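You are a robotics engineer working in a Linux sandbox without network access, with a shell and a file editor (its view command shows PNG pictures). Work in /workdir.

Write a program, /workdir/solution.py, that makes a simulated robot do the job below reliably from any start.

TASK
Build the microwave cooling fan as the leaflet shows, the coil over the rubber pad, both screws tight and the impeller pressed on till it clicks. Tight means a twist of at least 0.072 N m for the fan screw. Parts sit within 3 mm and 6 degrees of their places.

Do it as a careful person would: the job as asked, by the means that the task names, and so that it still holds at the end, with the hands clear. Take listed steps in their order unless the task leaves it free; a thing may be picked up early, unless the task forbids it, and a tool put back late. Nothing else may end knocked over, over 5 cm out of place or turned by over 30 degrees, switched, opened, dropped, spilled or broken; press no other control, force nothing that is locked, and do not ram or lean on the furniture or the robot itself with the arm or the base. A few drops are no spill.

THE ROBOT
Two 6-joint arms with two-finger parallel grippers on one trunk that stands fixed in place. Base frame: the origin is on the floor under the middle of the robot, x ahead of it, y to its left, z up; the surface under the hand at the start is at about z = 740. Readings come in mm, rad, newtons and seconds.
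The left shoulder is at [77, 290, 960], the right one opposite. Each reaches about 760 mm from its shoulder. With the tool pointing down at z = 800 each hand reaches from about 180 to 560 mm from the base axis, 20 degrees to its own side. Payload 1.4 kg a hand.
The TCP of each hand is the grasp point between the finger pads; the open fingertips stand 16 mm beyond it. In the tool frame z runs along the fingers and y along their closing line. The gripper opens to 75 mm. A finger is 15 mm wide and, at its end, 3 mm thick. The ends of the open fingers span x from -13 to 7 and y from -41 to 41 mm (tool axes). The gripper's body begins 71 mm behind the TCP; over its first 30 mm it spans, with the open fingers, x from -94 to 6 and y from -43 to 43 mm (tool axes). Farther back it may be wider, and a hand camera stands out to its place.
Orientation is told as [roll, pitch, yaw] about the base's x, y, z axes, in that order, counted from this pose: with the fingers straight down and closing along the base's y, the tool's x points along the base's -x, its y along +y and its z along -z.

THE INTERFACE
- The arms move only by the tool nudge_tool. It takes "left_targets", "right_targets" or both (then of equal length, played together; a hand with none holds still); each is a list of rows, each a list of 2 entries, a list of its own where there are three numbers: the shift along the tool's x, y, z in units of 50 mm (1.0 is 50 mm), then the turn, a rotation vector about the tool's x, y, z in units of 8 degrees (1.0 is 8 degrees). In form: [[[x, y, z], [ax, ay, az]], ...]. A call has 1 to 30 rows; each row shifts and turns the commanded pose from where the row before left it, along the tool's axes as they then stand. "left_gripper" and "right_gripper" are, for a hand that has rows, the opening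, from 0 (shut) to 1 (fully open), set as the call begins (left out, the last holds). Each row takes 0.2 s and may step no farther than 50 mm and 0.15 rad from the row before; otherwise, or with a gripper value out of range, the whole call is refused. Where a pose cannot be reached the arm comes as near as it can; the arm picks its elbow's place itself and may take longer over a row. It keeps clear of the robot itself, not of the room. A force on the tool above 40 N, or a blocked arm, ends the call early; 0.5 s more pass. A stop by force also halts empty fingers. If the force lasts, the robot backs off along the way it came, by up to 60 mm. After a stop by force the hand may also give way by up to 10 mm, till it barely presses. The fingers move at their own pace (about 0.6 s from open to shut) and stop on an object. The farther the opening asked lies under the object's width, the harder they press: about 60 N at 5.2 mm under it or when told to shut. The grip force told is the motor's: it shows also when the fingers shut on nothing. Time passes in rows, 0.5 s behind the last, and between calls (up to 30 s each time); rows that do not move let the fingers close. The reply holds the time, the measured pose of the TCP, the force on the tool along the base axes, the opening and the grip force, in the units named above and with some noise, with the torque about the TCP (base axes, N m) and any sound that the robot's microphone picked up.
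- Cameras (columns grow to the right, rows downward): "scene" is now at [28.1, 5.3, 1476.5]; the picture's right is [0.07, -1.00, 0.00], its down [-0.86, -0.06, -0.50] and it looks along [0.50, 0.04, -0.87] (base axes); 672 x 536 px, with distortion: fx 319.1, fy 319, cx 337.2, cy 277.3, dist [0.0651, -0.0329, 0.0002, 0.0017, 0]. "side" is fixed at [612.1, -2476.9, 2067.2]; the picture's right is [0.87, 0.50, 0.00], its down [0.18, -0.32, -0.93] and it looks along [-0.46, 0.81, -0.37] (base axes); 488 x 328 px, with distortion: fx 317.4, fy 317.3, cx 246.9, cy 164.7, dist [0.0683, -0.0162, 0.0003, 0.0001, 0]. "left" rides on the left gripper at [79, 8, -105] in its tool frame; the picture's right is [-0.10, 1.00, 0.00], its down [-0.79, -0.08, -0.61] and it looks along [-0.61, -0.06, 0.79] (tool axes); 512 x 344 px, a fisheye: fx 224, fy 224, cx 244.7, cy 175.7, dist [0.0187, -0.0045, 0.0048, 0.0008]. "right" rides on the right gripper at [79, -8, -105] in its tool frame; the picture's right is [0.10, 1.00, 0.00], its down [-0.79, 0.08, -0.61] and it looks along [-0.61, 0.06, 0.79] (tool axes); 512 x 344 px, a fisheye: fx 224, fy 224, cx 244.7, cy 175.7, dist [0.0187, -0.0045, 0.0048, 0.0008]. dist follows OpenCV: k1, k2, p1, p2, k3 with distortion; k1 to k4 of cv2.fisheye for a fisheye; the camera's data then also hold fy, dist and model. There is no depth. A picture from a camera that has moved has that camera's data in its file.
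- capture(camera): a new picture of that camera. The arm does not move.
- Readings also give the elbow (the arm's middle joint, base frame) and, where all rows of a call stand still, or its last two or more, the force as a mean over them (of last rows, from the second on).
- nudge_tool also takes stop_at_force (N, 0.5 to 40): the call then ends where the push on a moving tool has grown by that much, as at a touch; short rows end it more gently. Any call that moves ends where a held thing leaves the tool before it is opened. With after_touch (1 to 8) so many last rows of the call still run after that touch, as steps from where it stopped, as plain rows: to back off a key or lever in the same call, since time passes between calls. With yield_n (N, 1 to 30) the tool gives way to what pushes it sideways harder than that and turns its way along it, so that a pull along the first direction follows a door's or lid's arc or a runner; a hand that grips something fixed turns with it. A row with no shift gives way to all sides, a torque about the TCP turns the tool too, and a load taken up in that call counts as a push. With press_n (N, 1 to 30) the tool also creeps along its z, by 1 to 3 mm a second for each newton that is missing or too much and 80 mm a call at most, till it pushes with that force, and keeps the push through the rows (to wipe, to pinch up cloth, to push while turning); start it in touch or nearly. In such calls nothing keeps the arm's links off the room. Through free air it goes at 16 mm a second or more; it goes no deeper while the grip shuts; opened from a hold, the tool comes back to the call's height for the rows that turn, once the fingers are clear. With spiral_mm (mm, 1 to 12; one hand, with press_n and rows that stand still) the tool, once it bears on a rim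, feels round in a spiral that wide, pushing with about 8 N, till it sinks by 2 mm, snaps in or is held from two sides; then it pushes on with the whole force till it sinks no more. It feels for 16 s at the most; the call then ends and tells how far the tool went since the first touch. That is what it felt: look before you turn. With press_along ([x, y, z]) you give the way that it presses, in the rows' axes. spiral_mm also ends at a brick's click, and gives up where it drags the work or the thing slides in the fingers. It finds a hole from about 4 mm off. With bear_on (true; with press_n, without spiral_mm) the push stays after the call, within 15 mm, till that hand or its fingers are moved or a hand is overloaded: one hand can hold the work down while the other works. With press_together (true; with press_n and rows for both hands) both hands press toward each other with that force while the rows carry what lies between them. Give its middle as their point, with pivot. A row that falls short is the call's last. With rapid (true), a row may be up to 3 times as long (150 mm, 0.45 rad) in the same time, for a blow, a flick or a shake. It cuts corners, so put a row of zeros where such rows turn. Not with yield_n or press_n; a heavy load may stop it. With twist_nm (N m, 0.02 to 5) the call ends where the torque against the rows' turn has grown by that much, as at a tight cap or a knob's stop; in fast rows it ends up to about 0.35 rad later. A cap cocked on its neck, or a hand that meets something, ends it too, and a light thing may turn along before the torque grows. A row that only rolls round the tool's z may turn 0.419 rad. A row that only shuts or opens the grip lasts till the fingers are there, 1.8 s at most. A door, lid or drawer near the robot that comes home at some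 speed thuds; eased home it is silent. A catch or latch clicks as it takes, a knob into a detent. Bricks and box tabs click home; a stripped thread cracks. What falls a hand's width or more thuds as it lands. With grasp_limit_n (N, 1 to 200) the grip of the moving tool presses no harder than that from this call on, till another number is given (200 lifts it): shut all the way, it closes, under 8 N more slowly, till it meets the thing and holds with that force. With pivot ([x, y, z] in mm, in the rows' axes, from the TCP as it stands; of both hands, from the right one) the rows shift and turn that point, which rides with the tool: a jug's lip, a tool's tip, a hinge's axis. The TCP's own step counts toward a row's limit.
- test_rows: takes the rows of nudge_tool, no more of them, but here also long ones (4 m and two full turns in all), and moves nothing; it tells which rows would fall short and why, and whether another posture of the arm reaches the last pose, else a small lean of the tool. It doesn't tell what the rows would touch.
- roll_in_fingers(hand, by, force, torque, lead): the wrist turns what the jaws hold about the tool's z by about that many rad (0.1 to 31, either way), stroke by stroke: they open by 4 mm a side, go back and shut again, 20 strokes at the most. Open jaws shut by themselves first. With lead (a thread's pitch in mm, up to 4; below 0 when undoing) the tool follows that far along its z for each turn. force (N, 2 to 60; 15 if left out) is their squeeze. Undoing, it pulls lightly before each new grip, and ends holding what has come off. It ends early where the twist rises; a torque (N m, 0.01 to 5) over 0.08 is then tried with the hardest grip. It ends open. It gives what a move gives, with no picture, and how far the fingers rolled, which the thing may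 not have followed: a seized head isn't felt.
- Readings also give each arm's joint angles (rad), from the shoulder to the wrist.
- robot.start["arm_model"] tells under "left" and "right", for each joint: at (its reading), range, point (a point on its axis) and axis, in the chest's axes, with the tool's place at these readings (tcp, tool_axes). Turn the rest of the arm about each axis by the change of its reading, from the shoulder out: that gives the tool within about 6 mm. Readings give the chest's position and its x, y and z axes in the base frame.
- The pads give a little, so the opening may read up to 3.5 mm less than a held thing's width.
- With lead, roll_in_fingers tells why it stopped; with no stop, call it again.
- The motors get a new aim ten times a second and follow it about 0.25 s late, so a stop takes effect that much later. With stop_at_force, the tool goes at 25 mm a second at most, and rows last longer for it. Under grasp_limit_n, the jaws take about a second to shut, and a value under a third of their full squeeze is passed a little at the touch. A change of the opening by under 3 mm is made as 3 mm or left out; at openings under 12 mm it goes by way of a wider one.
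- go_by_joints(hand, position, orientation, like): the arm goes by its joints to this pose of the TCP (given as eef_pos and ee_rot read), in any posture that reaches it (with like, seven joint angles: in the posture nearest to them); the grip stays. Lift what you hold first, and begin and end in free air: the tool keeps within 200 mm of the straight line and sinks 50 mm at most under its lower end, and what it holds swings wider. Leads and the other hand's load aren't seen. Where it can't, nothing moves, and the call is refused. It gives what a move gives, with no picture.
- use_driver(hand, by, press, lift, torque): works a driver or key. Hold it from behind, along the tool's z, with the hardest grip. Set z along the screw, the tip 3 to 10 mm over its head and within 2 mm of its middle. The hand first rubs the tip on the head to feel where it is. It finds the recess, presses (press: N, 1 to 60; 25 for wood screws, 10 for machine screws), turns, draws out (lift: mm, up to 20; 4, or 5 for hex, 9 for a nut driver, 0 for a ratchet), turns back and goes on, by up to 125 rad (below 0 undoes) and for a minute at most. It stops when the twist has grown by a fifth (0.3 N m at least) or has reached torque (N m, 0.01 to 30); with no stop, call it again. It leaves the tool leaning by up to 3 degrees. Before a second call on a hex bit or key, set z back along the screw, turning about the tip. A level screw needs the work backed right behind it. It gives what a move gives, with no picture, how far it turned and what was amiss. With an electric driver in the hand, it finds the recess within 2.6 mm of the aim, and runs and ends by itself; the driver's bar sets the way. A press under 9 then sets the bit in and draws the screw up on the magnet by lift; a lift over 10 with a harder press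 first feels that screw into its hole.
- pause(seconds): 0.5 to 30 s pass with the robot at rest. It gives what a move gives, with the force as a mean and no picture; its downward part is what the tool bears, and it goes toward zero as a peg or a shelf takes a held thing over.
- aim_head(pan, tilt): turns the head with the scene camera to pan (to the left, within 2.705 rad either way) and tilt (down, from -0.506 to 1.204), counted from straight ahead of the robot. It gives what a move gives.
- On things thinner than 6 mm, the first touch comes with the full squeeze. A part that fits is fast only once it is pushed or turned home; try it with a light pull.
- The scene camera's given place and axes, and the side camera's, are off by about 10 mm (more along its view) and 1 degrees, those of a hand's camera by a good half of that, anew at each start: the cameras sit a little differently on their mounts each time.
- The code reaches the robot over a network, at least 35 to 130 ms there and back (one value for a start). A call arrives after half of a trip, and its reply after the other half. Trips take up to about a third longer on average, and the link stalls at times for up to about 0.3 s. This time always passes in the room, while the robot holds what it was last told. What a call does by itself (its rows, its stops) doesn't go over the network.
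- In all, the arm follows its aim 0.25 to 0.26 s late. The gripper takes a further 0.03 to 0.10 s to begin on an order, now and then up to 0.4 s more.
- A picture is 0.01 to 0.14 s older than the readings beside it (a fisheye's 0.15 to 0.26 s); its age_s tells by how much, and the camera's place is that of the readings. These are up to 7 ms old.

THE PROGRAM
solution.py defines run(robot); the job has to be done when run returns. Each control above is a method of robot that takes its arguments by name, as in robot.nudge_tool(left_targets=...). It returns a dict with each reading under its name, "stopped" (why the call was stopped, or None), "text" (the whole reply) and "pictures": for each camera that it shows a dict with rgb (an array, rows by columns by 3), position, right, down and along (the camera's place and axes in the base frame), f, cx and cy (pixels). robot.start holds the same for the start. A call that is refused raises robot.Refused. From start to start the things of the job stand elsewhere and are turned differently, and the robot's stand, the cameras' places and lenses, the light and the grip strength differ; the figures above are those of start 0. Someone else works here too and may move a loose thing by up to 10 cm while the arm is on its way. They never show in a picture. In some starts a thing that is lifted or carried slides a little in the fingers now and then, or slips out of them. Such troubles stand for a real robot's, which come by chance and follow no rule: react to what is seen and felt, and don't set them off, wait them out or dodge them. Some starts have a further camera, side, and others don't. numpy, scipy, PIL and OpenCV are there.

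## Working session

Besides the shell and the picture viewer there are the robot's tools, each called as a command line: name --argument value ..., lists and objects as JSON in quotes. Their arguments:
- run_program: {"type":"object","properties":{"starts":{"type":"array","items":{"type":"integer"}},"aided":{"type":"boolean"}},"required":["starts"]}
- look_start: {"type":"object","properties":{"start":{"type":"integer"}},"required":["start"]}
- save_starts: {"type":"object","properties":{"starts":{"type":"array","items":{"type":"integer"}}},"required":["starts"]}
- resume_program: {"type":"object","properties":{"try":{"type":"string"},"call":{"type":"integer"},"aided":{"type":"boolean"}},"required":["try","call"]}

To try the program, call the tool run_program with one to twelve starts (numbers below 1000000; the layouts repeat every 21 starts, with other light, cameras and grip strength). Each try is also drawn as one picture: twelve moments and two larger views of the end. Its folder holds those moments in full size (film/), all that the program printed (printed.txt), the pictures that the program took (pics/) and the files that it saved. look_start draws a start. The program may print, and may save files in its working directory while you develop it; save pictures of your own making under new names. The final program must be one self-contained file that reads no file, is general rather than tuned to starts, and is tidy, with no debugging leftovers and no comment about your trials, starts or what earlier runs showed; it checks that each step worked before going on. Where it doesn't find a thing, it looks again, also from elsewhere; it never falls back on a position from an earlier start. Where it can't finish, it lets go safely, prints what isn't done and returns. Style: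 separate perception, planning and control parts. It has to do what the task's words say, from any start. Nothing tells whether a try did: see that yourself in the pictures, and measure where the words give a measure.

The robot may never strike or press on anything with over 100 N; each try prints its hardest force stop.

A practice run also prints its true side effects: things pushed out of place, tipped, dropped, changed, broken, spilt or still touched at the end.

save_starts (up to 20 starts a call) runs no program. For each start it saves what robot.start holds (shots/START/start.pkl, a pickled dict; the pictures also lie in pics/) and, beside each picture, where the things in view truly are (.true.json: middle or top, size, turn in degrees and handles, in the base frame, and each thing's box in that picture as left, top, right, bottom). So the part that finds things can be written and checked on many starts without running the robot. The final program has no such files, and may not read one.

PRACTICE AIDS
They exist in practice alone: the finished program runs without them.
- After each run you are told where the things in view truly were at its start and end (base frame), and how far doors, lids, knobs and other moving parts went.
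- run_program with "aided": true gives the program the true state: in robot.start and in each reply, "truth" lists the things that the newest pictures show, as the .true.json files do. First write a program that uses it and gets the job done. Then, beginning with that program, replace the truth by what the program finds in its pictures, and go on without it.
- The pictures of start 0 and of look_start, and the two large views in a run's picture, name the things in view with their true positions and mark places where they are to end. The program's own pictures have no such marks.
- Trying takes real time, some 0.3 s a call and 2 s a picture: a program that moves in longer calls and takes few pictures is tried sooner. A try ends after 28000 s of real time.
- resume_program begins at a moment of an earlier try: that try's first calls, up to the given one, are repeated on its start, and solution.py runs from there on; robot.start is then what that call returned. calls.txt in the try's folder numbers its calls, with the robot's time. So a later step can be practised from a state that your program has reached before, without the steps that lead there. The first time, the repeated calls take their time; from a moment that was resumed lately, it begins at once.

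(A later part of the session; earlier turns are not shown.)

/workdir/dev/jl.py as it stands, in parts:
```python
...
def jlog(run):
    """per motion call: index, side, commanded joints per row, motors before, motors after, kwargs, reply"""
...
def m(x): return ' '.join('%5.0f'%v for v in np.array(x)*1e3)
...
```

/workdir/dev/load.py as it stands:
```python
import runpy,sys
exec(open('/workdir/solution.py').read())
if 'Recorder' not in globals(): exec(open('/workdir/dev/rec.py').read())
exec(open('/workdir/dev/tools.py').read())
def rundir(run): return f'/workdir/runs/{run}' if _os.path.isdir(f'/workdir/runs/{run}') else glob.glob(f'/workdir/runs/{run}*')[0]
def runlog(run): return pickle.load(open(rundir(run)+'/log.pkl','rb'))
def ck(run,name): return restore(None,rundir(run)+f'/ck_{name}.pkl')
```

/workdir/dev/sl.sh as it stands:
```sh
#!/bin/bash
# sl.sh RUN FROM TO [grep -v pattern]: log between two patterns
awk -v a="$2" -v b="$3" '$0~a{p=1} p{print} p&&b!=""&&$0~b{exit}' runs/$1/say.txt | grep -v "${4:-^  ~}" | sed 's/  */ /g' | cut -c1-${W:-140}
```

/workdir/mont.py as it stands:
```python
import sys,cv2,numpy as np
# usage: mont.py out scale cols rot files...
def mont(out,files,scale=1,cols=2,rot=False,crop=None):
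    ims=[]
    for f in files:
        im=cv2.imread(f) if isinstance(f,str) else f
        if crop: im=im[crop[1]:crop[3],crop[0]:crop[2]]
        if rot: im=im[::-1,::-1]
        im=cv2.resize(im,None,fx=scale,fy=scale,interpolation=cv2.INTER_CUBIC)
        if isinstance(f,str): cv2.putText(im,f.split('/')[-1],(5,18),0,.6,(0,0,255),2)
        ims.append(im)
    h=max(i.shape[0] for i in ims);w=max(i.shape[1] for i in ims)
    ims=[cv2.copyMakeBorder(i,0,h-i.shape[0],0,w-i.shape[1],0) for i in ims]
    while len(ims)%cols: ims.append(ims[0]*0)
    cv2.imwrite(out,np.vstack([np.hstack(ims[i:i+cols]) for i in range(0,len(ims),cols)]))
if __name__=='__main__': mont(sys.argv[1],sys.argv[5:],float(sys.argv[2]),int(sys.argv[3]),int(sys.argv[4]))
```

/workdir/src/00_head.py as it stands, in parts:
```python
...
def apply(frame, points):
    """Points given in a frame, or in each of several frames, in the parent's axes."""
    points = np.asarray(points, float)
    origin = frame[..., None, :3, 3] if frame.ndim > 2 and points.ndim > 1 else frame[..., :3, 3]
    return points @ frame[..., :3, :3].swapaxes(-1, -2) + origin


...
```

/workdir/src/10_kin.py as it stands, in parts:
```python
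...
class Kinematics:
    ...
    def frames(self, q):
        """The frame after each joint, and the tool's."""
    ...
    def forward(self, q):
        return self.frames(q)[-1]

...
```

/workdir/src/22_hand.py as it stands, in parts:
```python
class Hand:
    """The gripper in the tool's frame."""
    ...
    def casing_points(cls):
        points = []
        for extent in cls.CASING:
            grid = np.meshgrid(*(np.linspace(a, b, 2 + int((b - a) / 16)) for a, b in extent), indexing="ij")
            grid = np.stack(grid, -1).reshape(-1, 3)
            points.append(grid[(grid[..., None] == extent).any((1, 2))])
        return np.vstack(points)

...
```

View /workdir/v/m.png

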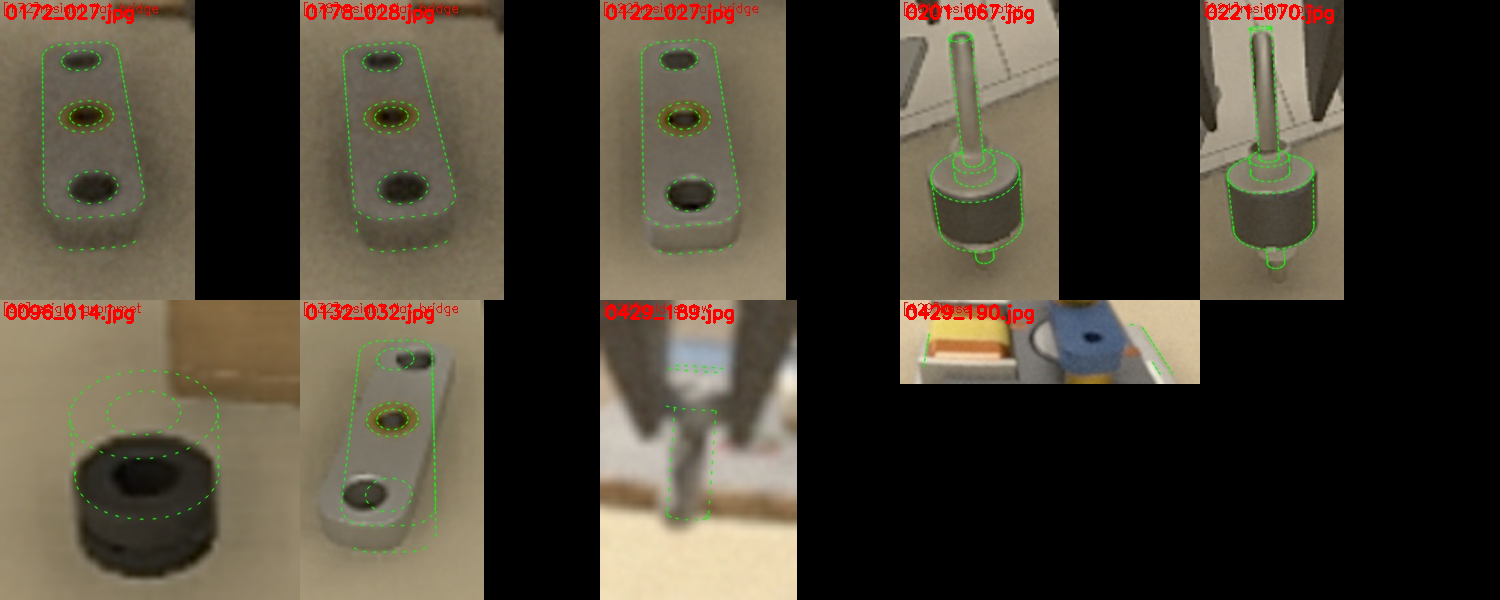

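```bash
cd /workdir; cat > /tmp/a.py <<'EOF'
exec(open('/workdir/dev/jl.py').read().split("if __name__")[0])
for run in ('019_start5','018_start1'):
    c=jlog(run)[-1]; print(run,c.i,c.side,c.r['text'].split('\n')[0][:200], 'open',c.r[c.side+'_gripper_width'])
    for i,q in enumerate(c.C):
        if run=='019_start5' and not 9<=i<=13: continue
        T=c.kin.forward(q); P=apply(T,Hand.casing_points()); F=c.kin.frames(q)
        print(i,q.round(2),T[:3,3].round(),'near',P[P[:,0].argmin()].round(),'elbow',F[2][:3,3].round(),'j4',F[3][:3,3].round())
EOF
python /tmp/a.py; rm -f v/m.png; python mont.py v/m.png 1 2 0 runs/019_start5/film/11*.png  runs/019_start3/film/11*.png; python -c "
import cv2; print(cv2.imread('/workdir/v/m.png').shape)"
```

```text
019_start5 314 left t: 545.6 open 40.0
9 [-1.07  0.91  1.2   1.03  1.76  1.51] [ 294. -105.  803.] near [ 201. -110.  877.] elbow [ 169.   99. 1122.] j4 [ 284. -113. 1049.]
10 [-1.16  0.94  1.2   1.01  1.65  1.49] [ 275. -116.  791.] near [ 175. -119.  856.] elbow [ 153.   86. 1115.] j4 [ 249. -133. 1034.]
11 [-1.23  0.97  1.2   0.99  1.56  1.47] [ 258. -124.  782.] near [ 153. -125.  882.] elbow [ 139.   76. 1110.] j4 [ 217. -147. 1021.]
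12 [-1.27  0.98  1.2   0.97  1.51  1.46] [ 249. -129.  778.] near [ 140. -128.  874.] elbow [ 131.   72. 1107.] j4 [ 201. -153. 1015.]
13 [-1.29  0.99  1.2   0.97  1.49  1.46] [ 245. -131.  776.] near [ 134. -129.  870.] elbow [ 128.   69. 1106.] j4 [ 193. -155. 1012.]
018_start1 110 right t: 236.4 open 40.2
0 [0.85 0.53 1.97 0.64 1.54 1.4 ] [246. -11. 790.] near [145.  13. 883.] elbow [ 160. -185. 1188.] j4 [ 288.  -38. 1029.]
1 [0.86 0.55 1.99 0.61 1.54 1.4 ] [245. -14. 779.] near [144.  11. 872.] elbow [ 163. -181. 1185.] j4 [ 287.  -38. 1018.]
2 [0.86 0.59 2.   0.57 1.54 1.4 ] [244. -15. 764.] near [143.  11. 857.] elbow [ 169. -174. 1179.] j4 [ 288.  -38. 1003.]
3 [0.86 0.62 2.   0.54 1.52 1.4 ] [241. -12. 754.] near [142.  12. 850.] elbow [ 174. -169. 1175.] j4 [288. -38. 992.]
4 [0.86 0.64 2.   0.52 1.52 1.4 ] [241. -12. 749.] near [142.  12. 845.] elbow [ 176. -166. 1172.] j4 [288. -37. 987.]
5 [0.86 0.65 2.   0.52 1.52 1.4 ] [239. -14. 745.] near [141.  11. 842.] elbow [ 178. -164. 1170.] j4 [288. -37. 982.]
6 [0.86 0.66 1.99 0.54 1.55 1.4 ] [240. -21. 740.] near [142.   8. 835.] elbow [ 180. -162. 1168.] j4 [289. -36. 979.]
7 [0.86 0.66 1.99 0.54 1.55 1.4 ] [240. -21. 740.] near [142.   8. 835.] elbow [ 180. -162. 1168.] j4 [289. -36. 979.]
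(400, 1280, 3)
```

View /workdir/v/m.png

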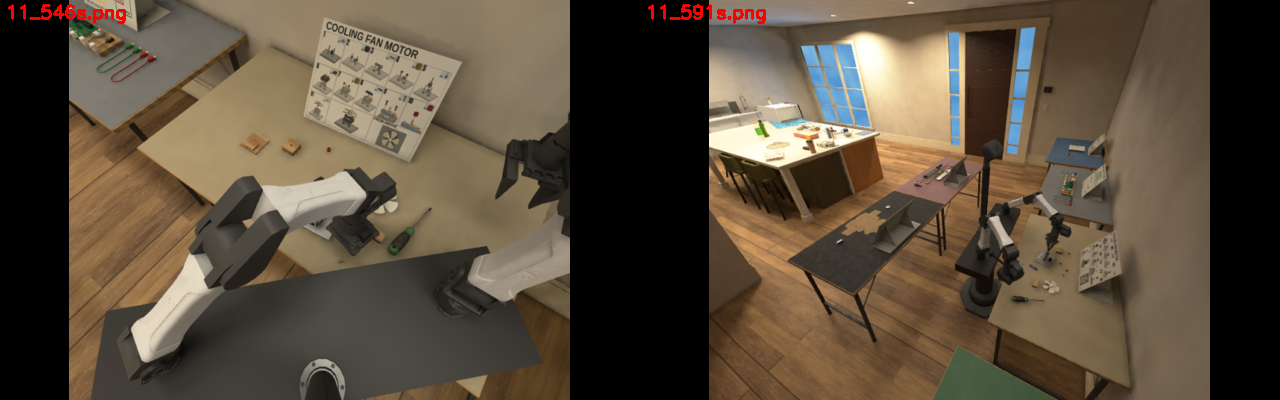

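```bash
cd /workdir; W=125 dev/sl.sh 019_start9 "CHECKPOINT 10 " "" "wrist\|land\|lifted" | head -40; W=125 dev/sl.sh 019_start3 "PLAN rotor" "" "~ .*base\|built" | sed -n 4,32p;  S=runs/019_start9/seen; rm -f v/m.png; python mont.py v/m.png 0.8 6 0 $(ls $S/*.jpg | tail -18)
```

```text
CHECKPOINT 10 call 363 t 590.1 cpu 31
[363] PLAN screw left relay cost 2.6 [582.91 66.32 743.95] tilt 0.40 0.40 J6 1.0 grip 8.6
 ~ [366] resight screw q0.59 n69 d [ -9.7 -13.1 -0. ] [ 0 0 1527] colour 0.53 [np.float64(0.58), np.float64(0.59), np.float64
[366] PLAN screw left relay cost 2.8 [578.51 64.35 743.93] tilt 0.40 0.40 J6 -1.4 grip 8.6
 ~ [368] resight screw q0.54 n82 d [ 9.6 13.2 -0. ] [ 0 0 -1403] colour 0.64 [np.float64(0.43), np.float64(0.36), np.float64(
[368] PLAN screw left relay cost 2.6 [583.84 66.89 743.92] tilt 0.50 0.50 J6 0.8 grip 8.6
 ~ [370] resight screw q0.55 n83 d [ 1.2 -3.9 0. ] [ 0 0 -2] colour 0.70 [np.float64(0.55), np.float64(0.42), np.float64(0.46
 ~ [372] resight screw q0.37 n82 d [-0.2 1.8 -0. ] [ 0 0 -86] colour 0.55 [np.float64(0.37)]
 [376] contact above 0.4
 ~ [376] resight screw q0.52 n82 d [1.5 2.2 0. ] [ 0 0 -103] colour 0.52 [np.float64(0.52)]
 [376] in hand error [ 2.36 0.52 -0.48]
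 ~ [379] resight screw q0.58 n83 d [-0.2 -2.9 -0.1] [ 0 0 43] colour 0.60 [np.float64(0.58)]
 [384] contact above -0.1
 ~ [384] resight screw q0.53 n83 d [ 1.4 -2.5 -0. ] [ 0 0 -69] colour 0.62 [np.float64(0.53)]
 [384] in hand error [-2.01 0.04 1.77]
 [385] closed 7.8 59.6 N [13.99 -0. 10.39]
 ~ [388] held screw q0.45 n52 d [-2. -0.1 -3.9] [ 0 123 0] slid [11.95 -0.06 6.52]
[392] PLAN screw right cost 1.2 [339.6 -1.06 743.72] tilt 0.70 0.72 J6 -1.7 grip 8.6
 ~ [395] resight screw q0.44 n62 d [3.5 9.7 0. ] [ 0 0 -293] colour 0.54 [np.float64(0.42), np.float64(0.39), np.float64(0.43
 GONE
[400] PLAN screw right relay cost 3.2 [636.88 -29.29 743.44] tilt 0.70 0.70 J6 1.5 grip 8.6
 ~ [402] resight screw q0.59 n70 d [0.7 3.9 0. ] [ 0 0 25] colour 0.65 [np.float64(0.59), np.float64(0.34), np.float64(0.41),
 ~ [404] resight screw q0.55 n70 d [ 2. -0.8 -0. ] [0 0 1] colour 0.54 [np.float64(0.55)]
 [407] contact above 1.8
 ~ [407] resight screw q0.47 n70 d [0.8 1.1 0.1] [ 0 0 -10] colour 0.57 [np.float64(0.47)]
 [407] in hand error [ 4.17 0.52 -3.21]
 ~ [410] resight screw q0.43 n70 d [-0.5 0.1 0.1] [ 0 0 34] colour 0.59 [np.float64(0.43)]
 [413] contact above 0.4
 ~ [413] resight screw q0.52 n70 d [0.9 0.3 0.1] [ 0 0 -14] colour 0.47 [np.float64(0.52)]
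 [413] in hand error [ 0.18 -0.75 0.14]
 [414] closed 3.0 60.2 N [-3.06 2.44 25.74]
FAILED the fingers did not get hold of the screw
 truth: base [459.0, 21.0, 776.0] -86.0 0 grommet(23 -4 17 y51 t0) spacer(-23 -3 63 y-46 t0) spacer(-22 -3 35 y89 t0) grommet
CHECKPOINT end call 414 t 694.2 cpu 44
[206] PLAN rotor left cost 1.2 [615.25 53.88 780.49] tilt 0.60 0.60 J6 1.3 grip 6
 ~ [208] resight rotor q0.49 n184 d [ 5. -1.6 1.9] [-2 -3 0] colour 0.54 [np.float64(0.49)]
 land [209] [-1.38 1.59 -5.37]
 land [211] [-1.42 2.02 -4.58]
 land [213] [5.19 0.12 7.43]
 ~ [215] resight rotor q0.47 n184 d [0.7 0.8 0.8] [ 1 -5 0] colour 0.59 [np.float64(0.47)]
 wrist [216] left [35. 0. 0.] short [-3.3 0. 0. ] lead [28. 3. -1.]
 wrist [217] left [18. 0. 0.] short [ 4.6 -0. -0. ] lead [26. 3. -1.]
 wrist [218] left [18. 0. 0.] short [ 6.8 -0. -0. ] lead [28. 3. -1.]
 [218] in hand error [17.26 -0.18 20.33]
 land [220] [ 0.91 -0.06 1.5 ]
 ~ [221] resight rotor q0.49 n184 d [ 1.4 -0.7 0.1] [ 2 -9 0] colour 0.60 [np.float64(0.49)]
 [221] in hand error [ 0.3 -0.7 1.36]
 [222] closed 4.9 60.2 N [32.92 0. 61.32]
 [223] lifted 4.9 60.0 N
 ~ [225] held rotor q0.45 n149 d [ 1.3 0.1 -0.3] [-1 19 1] [34.21 0.07 61.03]
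 [225] look: off entry [-6.32 -2.34 58.06] turn [-2. 21. -0.] open 4.8
 land [226] [ 0.3 -1.66 2.6 ]
 ~ [227] held rotor q0.44 n150 d [ 0.8 -0. -0.6] [ 0 16 0] [34.99 0.04 60.47]
 [227] look: off entry [2.2 1.92 6.47] turn [ 5. 15. 8.] open 4.8
 wrist [228] left [ 0. -7. 0.] short [ 0. -5.6 -0. ] lead [ 3. 26. -1.]
 wrist [229] left [ 0. -6. 0.] short [ 0. -5.6 0. ] lead [ 3. 25. -1.]
 wrist [230] left [ 0. -6. 0.] short [ 0. -5.5 -0. ] lead [ 3. 24. -1.]
 [231] trim miss 1.27 dip depth -1.4 [2.27 0.21 1.56]
 [232] rub depth -1.6 [2.84 1.54 1.75]
 ~ [233] held rotor q0.42 n150 d [ 0.2 0.1 -0.5] [-2 6 1] [35.16 0.13 59.94]
 [233] look: off entry [1.88 0.96 2.16] turn [ 4. 22. -1.] open 4.8
 land [235] [-1.77 -3.33 -0.15]
 land [237] [-0.78 -4.96 2.52]
```

View /workdir/v/m.png

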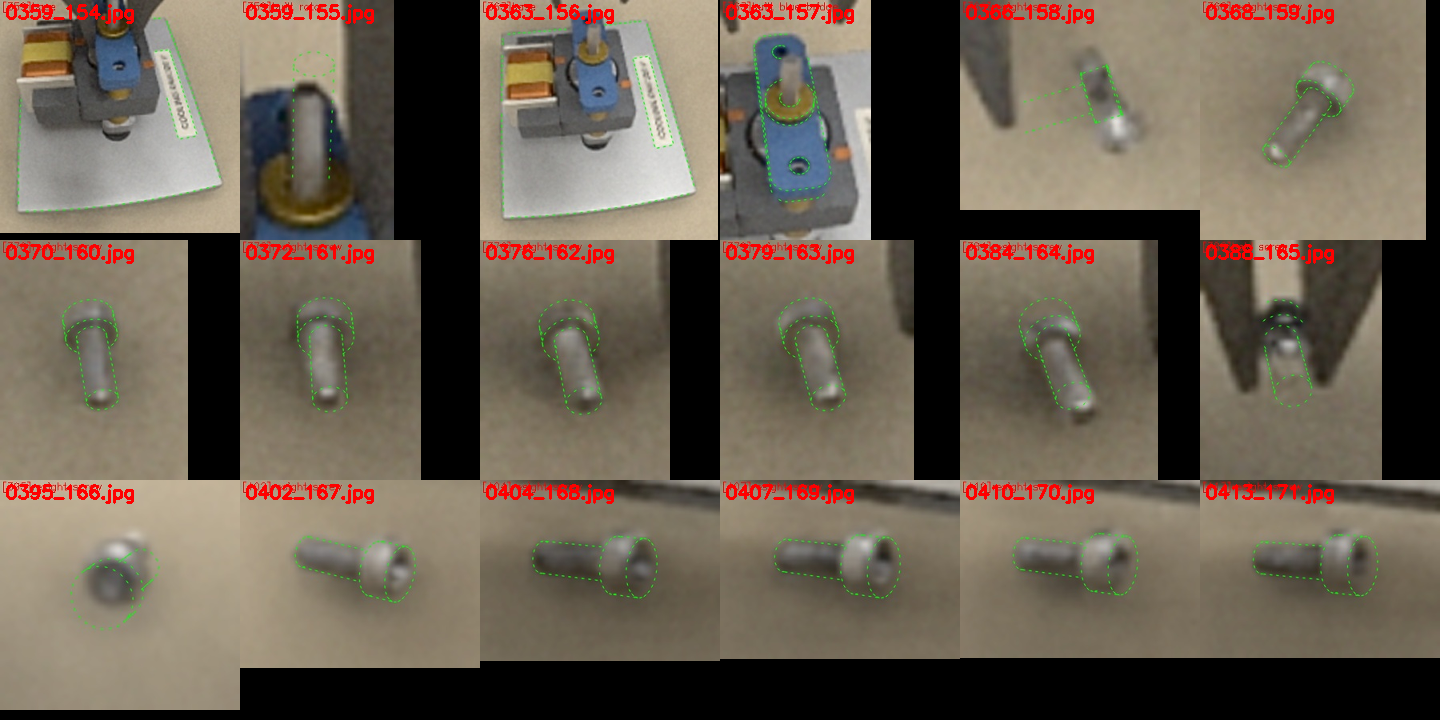

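```bash
cd /workdir && ls && wc -l src/*.py dev/*.py | tail -60 && cat build.sh
```

```text
build.sh
c1.pkl
c2.pkl
c3.pkl
claims
dev
dims.pkl
finger.pkl
imp.pkl
lay.py
mont.py
obs.pkl
pics
runs
shots
solution.py
src
start0
store
t.py
v
   143 src/00_head.py
    98 src/10_kin.py
   119 src/20_shapes.py
    68 src/22_hand.py
   200 src/24_parts.py
   213 src/30_picture.py
   130 src/35_map.py
   104 src/40_calib.py
   258 src/45_bench.py
   279 src/50_plan.py
    69 src/55_swing.py
   289 src/60_arm.py
   112 src/70_scout.py
   191 src/80_handle.py
    80 src/85_screw.py
    38 src/90_job.py
    30 dev/calib.py
    18 dev/d2.py
    53 dev/dims1.py
    33 dev/e1.py
    32 dev/e2.py
    38 dev/e3.py
    24 dev/e4.py
    34 dev/e5.py
    22 dev/e6.py
    22 dev/e7.py
    52 dev/e8.py
     6 dev/ed.py
    54 dev/fake.py
    15 dev/g1.py
    12 dev/g2.py
    14 dev/g3.py
    18 dev/jl.py
    30 dev/kin0.py
    39 dev/lib0.py
     7 dev/load.py
    21 dev/p1.py
    12 dev/p10.py
    10 dev/p11.py
     9 dev/p2.py
    38 dev/p3.py
    18 dev/p4.py
    10 dev/p5.py
    22 dev/p6.py
    23 dev/p7.py
    19 dev/p8.py
    27 dev/p9.py
    11 dev/r1.py
    27 dev/r2.py
    84 dev/rec.py
    33 dev/s1.py
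    14 dev/st.py
    43 dev/tools.py
     9 dev/tr.py
   120 dev/vis0.py
    35 dev/x0.py
    45 dev/xp.py
  3574 total
#!/bin/bash
# build.sh [dev files...]: concatenates the sources
rm -rf claims; mkdir claims
cat src/*.py "$@" > solution.py; python -c "import solution"
```

```bash
cd /workdir && cat src/00_head.py src/10_kin.py src/20_shapes.py src/22_hand.py
```

```text
"""Builds the microwave cooling fan from the parts scattered on the bench.

Lengths are in mm and angles in rad. A pose is a 4x4 matrix.
"""
import itertools
from dataclasses import astuple, dataclass, field, replace
from functools import cached_property, lru_cache

import cv2
import numpy as np
from scipy.optimize import least_squares
from scipy.spatial import ConvexHull
from scipy.spatial.transform import Rotation

cv2.setNumThreads(1)

TABLE_Z = 740.0
SIDES = ("left", "right")
UP = np.array([0.0, 0.0, 1.0])
HEADINGS = np.arange(24) * np.pi / 12


class Failed(Exception):
    """A step did not work; the message says what was seen or felt."""


# ======================================================================
# Geometry
# ======================================================================

def pose(rotation=None, position=None):
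    out = np.eye(4)
    if rotation is not None:
        out[:3, :3] = rotation
    if position is not None:
        out[:3, 3] = position
    return out


def shift(x, y, z):
    return pose(position=(x, y, z))


def moved(frame, step):
    """The frame shifted by a step given in the axes of its parent."""
    return pose(position=step) @ frame


def inverse(frame):
    return np.linalg.inv(frame)


def apply(frame, points):
    """Points given in a frame, or in each of several frames, in the parent's axes."""
    points = np.asarray(points, float)
    origin = frame[..., None, :3, 3] if frame.ndim > 2 and points.ndim > 1 else frame[..., :3, 3]
    return points @ frame[..., :3, :3].swapaxes(-1, -2) + origin


def rotation(vector):
    return cv2.Rodrigues(np.asarray(vector, float))[0]


def rotation_vector(matrix):
    return Rotation.from_matrix(matrix).as_rotvec()


def from_twist(twist):
    return pose(rotation(twist[3:]), twist[:3])


def to_twist(frame):
    return np.r_[frame[:3, 3], rotation_vector(frame[:3, :3])]


def turn(axis, angle):
    """Poses turned about the x, y or z axis (0, 1, 2), one for each angle."""
    angle = np.asarray(angle, float)
    i, j = (axis + 1) % 3, (axis + 2) % 3
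    out = np.tile(np.eye(4), angle.shape + (1, 1))
    out[..., i, i] = out[..., j, j] = np.cos(angle)
    out[..., j, i] = np.sin(angle)
    out[..., i, j] = -np.sin(angle)
    return out


def planar(x, y, yaw=0.0, z=TABLE_Z):
    return shift(x, y, z) @ turn(2, yaw)


def heading(frame):
    return np.arctan2(frame[1, 0], frame[0, 0])


def lean(frame):
    return np.arccos(np.clip(frame[2, 2], -1, 1))


def unit(vectors):
    return vectors / np.maximum(norm(vectors)[..., None], 1e-12)


def norm(vectors):
    return np.linalg.norm(vectors, axis=-1)


def wrap(angle, period=2 * np.pi):
    return (angle + period / 2) % period - period / 2


def blend(start, end, share):
    turned = rotation_vector(start[:3, :3].T @ end[:3, :3])
    return pose(start[:3, :3] @ rotation(turned * share),
                start[:3, 3] + share * (end[:3, 3] - start[:3, 3]))


def along_ray(frame, eye, rise):
    """The frame moved along the line of sight from the eye, so that it rises by this much."""
    way = frame[:3, 3] - eye
    return moved(frame, way * rise / way[2])


def spread(shifts, turns, about=np.eye(4)):
    """The covariance of a twist, from standard deviations along and about the axes of a frame in the thing."""
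    axes, point = about[:3, :3], about[:3, 3]
    carry = np.block([[axes, np.cross(point, axes.T).T], [np.zeros((3, 3)), axes]])
    return carry @ np.diag(np.r_[np.broadcast_to(shifts, 3), np.broadcast_to(turns, 3)] ** 2) @ carry.T


def lattice(spacing, *extents):
    """All points of a grid that reaches this far either way along each axis."""
    axes = [np.arange(-(e // spacing), e // spacing + 1) * spacing for e in extents]
    return np.stack(np.meshgrid(*axes, indexing="ij"), -1).reshape(-1, len(extents)).astype(float)


TOOL_DOWN = pose(np.diag([-1.0, 1.0, -1.0]))


def tool_pose(position, yaw=0.0, pitch=0.0):
    """A tool pointing down. Yaw 0 has the camera on the -x side; a negative pitch lowers it."""
    return shift(*position) @ turn(2, yaw) @ turn(1, pitch) @ TOOL_DOWN


# ======================================================================
# Kinematics
# ======================================================================

class Kinematics:
    """One arm. The left arm's angles are mirrored so that both arms share the formulas."""

    SHOULDER = 20.0
    UPPER = 264.0
    FORE = np.array([245.0, 60.0])
    WRIST = 74.0
    HAND = np.array([44.0, 0.0, 166.3])
    REAL_JOINTS = [0, 1, 3, 4, 5, 6]

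    def __init__(self, side, start):
        self.sign = np.array([-1, 1, 1, 1, -1, -1] if side == "left" else [1] * 6)
        self.root = np.array([60.0, 300.0 if side == "left" else -300.0, 960.0])
        limits = np.array(start["arm_model"][side]["range"])[self.REAL_JOINTS]
        self.mirror_at = np.array([0, 0, 0, 0, np.pi if side == "left" else 0, 0])
        self.limits = np.sort(self.own_angles(limits.T).T, axis=1)

    def own_angles(self, angles):
        return self.mirror_at + self.sign * angles

    def frames(self, q):
        """The frame after each joint, and the tool's."""
        q = np.moveaxis(np.asarray(q, float), -1, 0)
        right_angle = np.pi / 2
        out = [shift(*self.root) @ turn(2, q[0])]
        out.append(out[-1] @ shift(self.SHOULDER, 0, 0) @ turn(1, q[1]))
        out.append(out[-1] @ shift(0, 0, self.UPPER) @ turn(1, q[2] - right_angle))
        out.append(out[-1] @ shift(self.FORE[0], 0, self.FORE[1]) @ turn(1, q[3] - right_angle))
        out.append(out[-1] @ shift(0, 0, -self.WRIST) @ turn(0, right_angle - q[4]))
        out.append(out[-1] @ turn(2, -q[5]))
        out.append(out[-1] @ TOOL_DOWN @ shift(*self.HAND))
        return out

    def forward(self, q):
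        return self.frames(q)[-1]

    def jacobian(self, q, point=None):
        """How a point of the hand (rows 0 to 2) and the hand's turn (3 to 5) follow each joint."""
        frames = self.frames(q)
        point = frames[-1][..., :3, 3] if point is None else point
        axes = np.stack([sign * frame[..., :3, column] for frame, column, sign
                         in zip(frames, (2, 1, 1, 1, 0, 2), (1, 1, 1, 1, -1, -1))], -2)
        arms = np.stack([point - frame[..., :3, 3] for frame in frames[:6]], -2)
        return np.swapaxes(np.concatenate([np.cross(axes, arms), axes], -1), -1, -2)

    def solve(self, tools):
        """The joint angles for tool poses, and how far (rad) each stays inside the limits."""
        axes = tools[..., :3, :3]
        wrist = tools[..., :3, 3] - axes @ self.HAND - self.root
        swing = np.arctan2(wrist[..., 1], wrist[..., 0])
        local = turn(2, -swing)[..., :3, :3] @ axes @ TOOL_DOWN[:3, :3]
        pitch = np.arctan2(local[..., 0, 2], local[..., 2, 2])
        sideways = np.arcsin(np.clip(-local[..., 1, 2], -1, 1))
        roll = np.arctan2(local[..., 1, 0], local[..., 1, 1])
        out = np.hypot(wrist[..., 0], wrist[..., 1]) - self.SHOULDER + self.WRIST * np.sin(pitch)
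        up = wrist[..., 2] + self.WRIST * np.cos(pitch)
        fore = norm(self.FORE)
        cosine = (out ** 2 + up ** 2 - self.UPPER ** 2 - fore ** 2) / (2 * self.UPPER * fore)
        bend = np.arccos(np.clip(cosine, -1, 1))
        shoulder = np.arctan2(out, up) - np.arctan2(fore * np.sin(bend), self.UPPER + fore * np.cos(bend))
        elbow = bend + np.arctan2(self.FORE[1], self.FORE[0])
        q = np.stack([swing, shoulder, elbow, pitch - shoulder - elbow + np.pi,
                      np.pi / 2 - sideways, -roll], -1)
        return q, np.where(cosine < 1, self.margin(q), 1 - cosine)

    def bend(self, q):
        """How far the elbow is from being straight."""
        return q[..., 2] - np.arctan2(self.FORE[1], self.FORE[0])

    def margin(self, q):
        """How far the joints stay inside their limits, and the elbow from being straight."""
        return np.minimum(np.minimum(q - self.limits[:, 0], self.limits[:, 1] - q).min(-1), self.bend(q) / 3)

    def refine(self, q, tool):
        """Joint angles that agree best with both the angle readings and the finer pose reading."""
        here = self.forward(q)
        error = np.r_[tool[:3, 3] - here[:3, 3], rotation_vector(tool[:3, :3] @ here[:3, :3].T)]
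        jacobian = self.jacobian(q)
        noise = np.diag([0.1] * 3 + [0.0007] * 3) ** 2 / 0.001 ** 2
        return q + jacobian.T @ np.linalg.solve(jacobian @ jacobian.T + noise, error)

    def gravity_torques(self, q):
        """Rough torque (N m) of the arm's weight on each joint."""
        frames = self.frames(q)
        at = [frame[..., :3, 3] for frame in frames]
        hand = (frames[6] @ np.array([-35.0, 0.0, -80.0, 1.0]))[..., :3]
        masses = ((1.47, (at[1] + at[2]) / 2, 2), (0.98, (at[2] + at[3]) / 2, 3),
                  (0.47, at[4], 4), (1.1, 0.35 * at[4] + 0.65 * hand, 6))
        torques = 0.0
        for mass, point, joints in masses:
            torques = torques - 9.81e-3 * mass * self.jacobian(q, point)[..., 2, :] * (np.arange(6) < joints)
        return torques



# ======================================================================
# Shapes
# ======================================================================

class Shape:
    """A rigid thing as a camera or a finger meets it: sampled edges and solid pieces."""

    def __init__(self, spacing=2.0):
        self.spacing = spacing
        self.points = np.empty((0, 3))
        self.tangents = np.empty((0, 3))
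        self.blocks = []
        self.cylinders = []
        self.hulls = []

    def _add_edge(self, points, tangents):
        self.points = np.vstack([self.points, points])
        self.tangents = np.vstack([self.tangents, np.broadcast_to(tangents, points.shape)])

    def line(self, *corners):
        corners = np.array(corners, float)
        for start, end in zip(corners, corners[1:]):
            self._add_edge(between(start, end, self.spacing), unit(end - start))
        return self

    def circle(self, x, y, z, radius, arc=(0, 2 * np.pi)):
        angles = between(*np.array(arc)[:, None], min(self.spacing / radius, 0.5))[:, 0]
        across = np.c_[np.cos(angles), np.sin(angles), 0 * angles]
        self._add_edge(radius * across + (x, y, z), np.cross(UP, across))
        return self

    def rectangle(self, xs, ys, z, rounding=0.0):
        (x0, x1), (y0, y1), r = xs, ys, rounding
        for y in ys:
            self.line((x0 + r, y, z), (x1 - r, y, z))
        for x in xs:
            self.line((x, y0 + r, z), (x, y1 - r, z))
        return self

    def block(self, corners):
        """A convex solid without edges of its own."""
        self.blocks.append(np.unique(ConvexHull(corners).equations.round(6), axis=0))
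        self.hulls.append(np.array(corners, float))
        return self

    def box(self, xs, ys, zs, rounding=0.0):
        self.block(list(itertools.product(xs, ys, zs)))
        self.rectangle(xs, ys, zs[0], rounding).rectangle(xs, ys, zs[1], rounding)
        if not rounding:
            for x, y in itertools.product(xs, ys):
                self.line((x, y, zs[0]), (x, y, zs[1]))
        return self

    def cylinder(self, x, y, zs, radius, hole=0.0):
        self.cylinders.append((x, y, *zs, radius))
        self.hulls.append(np.array([(x + radius * np.cos(a), y + radius * np.sin(a), z) for a in np.arange(12) * np.pi / 6 for z in zs]))
        self.circle(x, y, zs[0], radius).circle(x, y, zs[1], radius)
        return self.circle(x, y, zs[1], hole) if hole else self

    def edges(self, eye):
        """Points and tangents of all edges, with the cylinders' outlines as seen from the eye."""
        points = [self.points]
        for x, y, low, high, radius in self.cylinders:
            toward = eye[:2] - (x, y)
            spread = np.arccos(radius / max(norm(toward), 1.01 * radius))
            for angle in np.arctan2(toward[1], toward[0]) + np.array([-spread, spread]):
                side = (x + radius * np.cos(angle), y + radius * np.sin(angle))
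                points.append(between(np.r_[side, low], np.r_[side, high], self.spacing))
        points = np.vstack(points)
        return points, np.vstack([self.tangents, np.tile(UP, (len(points) - len(self.points), 1))])

    def hides(self, eye, points, grown=-0.15):
        """Which points a solid hides from the eye."""
        ways = eye - points
        ways[np.abs(ways) < 1e-9] = 1e-9
        hidden = np.zeros(len(points), bool)
        for planes in self.blocks:
            rate = ways @ planes[:, :3].T + 1e-12
            cross = (grown - planes[:, 3] - points @ planes[:, :3].T) / rate
            hidden |= np.where(rate < 0, cross, 0).max(1, initial=0) < np.where(rate > 0, cross, 1).min(1, initial=1)
        flat = (ways[:, :2] ** 2).sum(1)
        for x, y, low, high, radius in self.cylinders:
            offsets = points[:, :2] - (x, y)
            middle = -(offsets * ways[:, :2]).sum(1) / flat
            half = np.sqrt(np.maximum(middle ** 2 - ((offsets ** 2).sum(1) - (radius + grown) ** 2) / flat, 0))
            ends = np.sort((np.array([low - grown, high + grown]) - points[:, 2:]) / ways[:, 2:], axis=1)
            hidden |= (np.maximum(np.maximum(middle - half, ends[:, 0]), 0)
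                       < np.minimum(np.minimum(middle + half, ends[:, 1]), 1))
        return hidden

    def distance(self, points):
        """A lower bound of each point's distance from the solids; below zero inside them."""
        out = np.full(points.shape[:-1], np.inf)
        for planes in self.blocks:
            out = np.minimum(out, (points @ planes[:, :3].T + planes[:, 3]).max(-1))
        for x, y, low, high, radius in self.cylinders:
            along = np.maximum(low - points[..., 2], points[..., 2] - high)
            out = np.minimum(out, np.maximum(np.hypot(points[..., 0] - x, points[..., 1] - y) - radius, along))
        return out

    @cached_property
    def ball(self):
        """The middle and the radius of a ball that holds the shape."""
        middle = (self.points.min(0) + self.points.max(0)) / 2
        return middle, norm(self.points - middle).max()

    @cached_property
    def skin(self):
        """Points all over the solids' surfaces."""
        low, high = self.points.min(0), self.points.max(0)
        grid = lattice(1.25, *(high - low) / 2 + 1) + (low + high) / 2
        return grid[np.abs(self.distance(grid) + 0.3) < 0.7]


def between(start, end, spacing):
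    count = max(1, int(round(norm(end - start) / spacing)))
    return start + (np.arange(count)[:, None] + 0.5) / count * (end - start)


class Hand:
    """The gripper in the tool's frame."""

    TIP = 16.0
    FRONT = 6.5
    BACK = -4.2
    SKIN = 1.0
    PAD = np.array([0.0, 0.0, 12.0])
    FULL_OPENING = 75.0
    # Up the finger: z, its thickness, the x of its back edge and how far its inner face recedes.
    PROFILE = np.array([[TIP, 2.65, BACK, 0.0], [4.0, 4.75, -15.5, 0.0], [-12.0, 7.55, -30.0, 0.9],
                        [-29.0, 14.6, -45.2, 1.9], [-50.0, 23.2, -64.0, 3.0], [-58.0, 24.5, -72.0, 3.0]])
    CASING = [((-94, 7), (-45, 45), (-101, -57)), ((-78, -10), (-34, 34), (-235, -101)),
              ((55, 102), (-31, 31), (-142, -90)), ((-10, 75), (-22, 22), (-150, -122))]

    @classmethod
    def finger(cls, opening, side, levels):
        """Corners of one finger, four at each of the chosen levels of the profile."""
        return np.array([[(x, side * (opening / 2 + y), z) for x, y in
                          ((cls.FRONT, gap), (cls.FRONT, thick), (back, thick), (back, gap))]
                         for z, thick, back, gap in cls.PROFILE[levels]])

    @classmethod
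    @lru_cache(maxsize=64)
    def shape(cls, opening):
        shape = Shape()
        for side in (-1, 1):
            corners = cls.finger(opening, side, slice(None))
            shape.block(corners[:3].reshape(-1, 3)).block(corners[2:].reshape(-1, 3))
            shape.line(corners[0, 0], *corners[:5, 1])
            if opening > 30:
                shape.line(corners[0, 0], *corners[:4, 3])
        wide = max(45, opening / 2 + 25)
        shape.block(list(itertools.product((-94, 7), (-wide, wide), (-72, -57))))
        shape.block(list(itertools.product((-12, 7), (-opening / 2 - 1, opening / 2 + 1), (-57, -45))))
        for extent in cls.CASING[:2]:
            shape.block(list(itertools.product(*extent)))
        return shape

    @classmethod
    @lru_cache(maxsize=64)
    def finger_points(cls, opening):
        """Points all over the fingers, densest at their ends."""
        points = []
        for side in (-1, 1):
            corners = cls.finger(opening, side, slice(None))
            for z in np.r_[16:-12:-4, -12:-60:-7.5]:
                ring = np.apply_along_axis(lambda c: np.interp(-z, -cls.PROFILE[:, 0], c), 0, corners)
                spacing = 4 + (cls.TIP - z) / 14
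                points += [ring, *(between(a, b, spacing) for a, b in zip(ring, np.roll(ring, 1, 0)))]
        return np.vstack(points)

    @classmethod
    @lru_cache(maxsize=1)
    def casing_points(cls):
        points = []
        for extent in cls.CASING:
            grid = np.meshgrid(*(np.linspace(a, b, 2 + int((b - a) / 16)) for a, b in extent), indexing="ij")
            grid = np.stack(grid, -1).reshape(-1, 3)
            points.append(grid[(grid[..., None] == extent).any((1, 2))])
        return np.vstack(points)

    @classmethod
    def lowest(cls, tools, opening):
        """The height of the lowest corner of the fingertips."""
        corners = np.vstack([cls.finger(opening, side, [0])[0] for side in (-1, 1)]) + (0, 0, cls.SKIN)
        return apply(tools, corners)[..., 2].min(-1)
```

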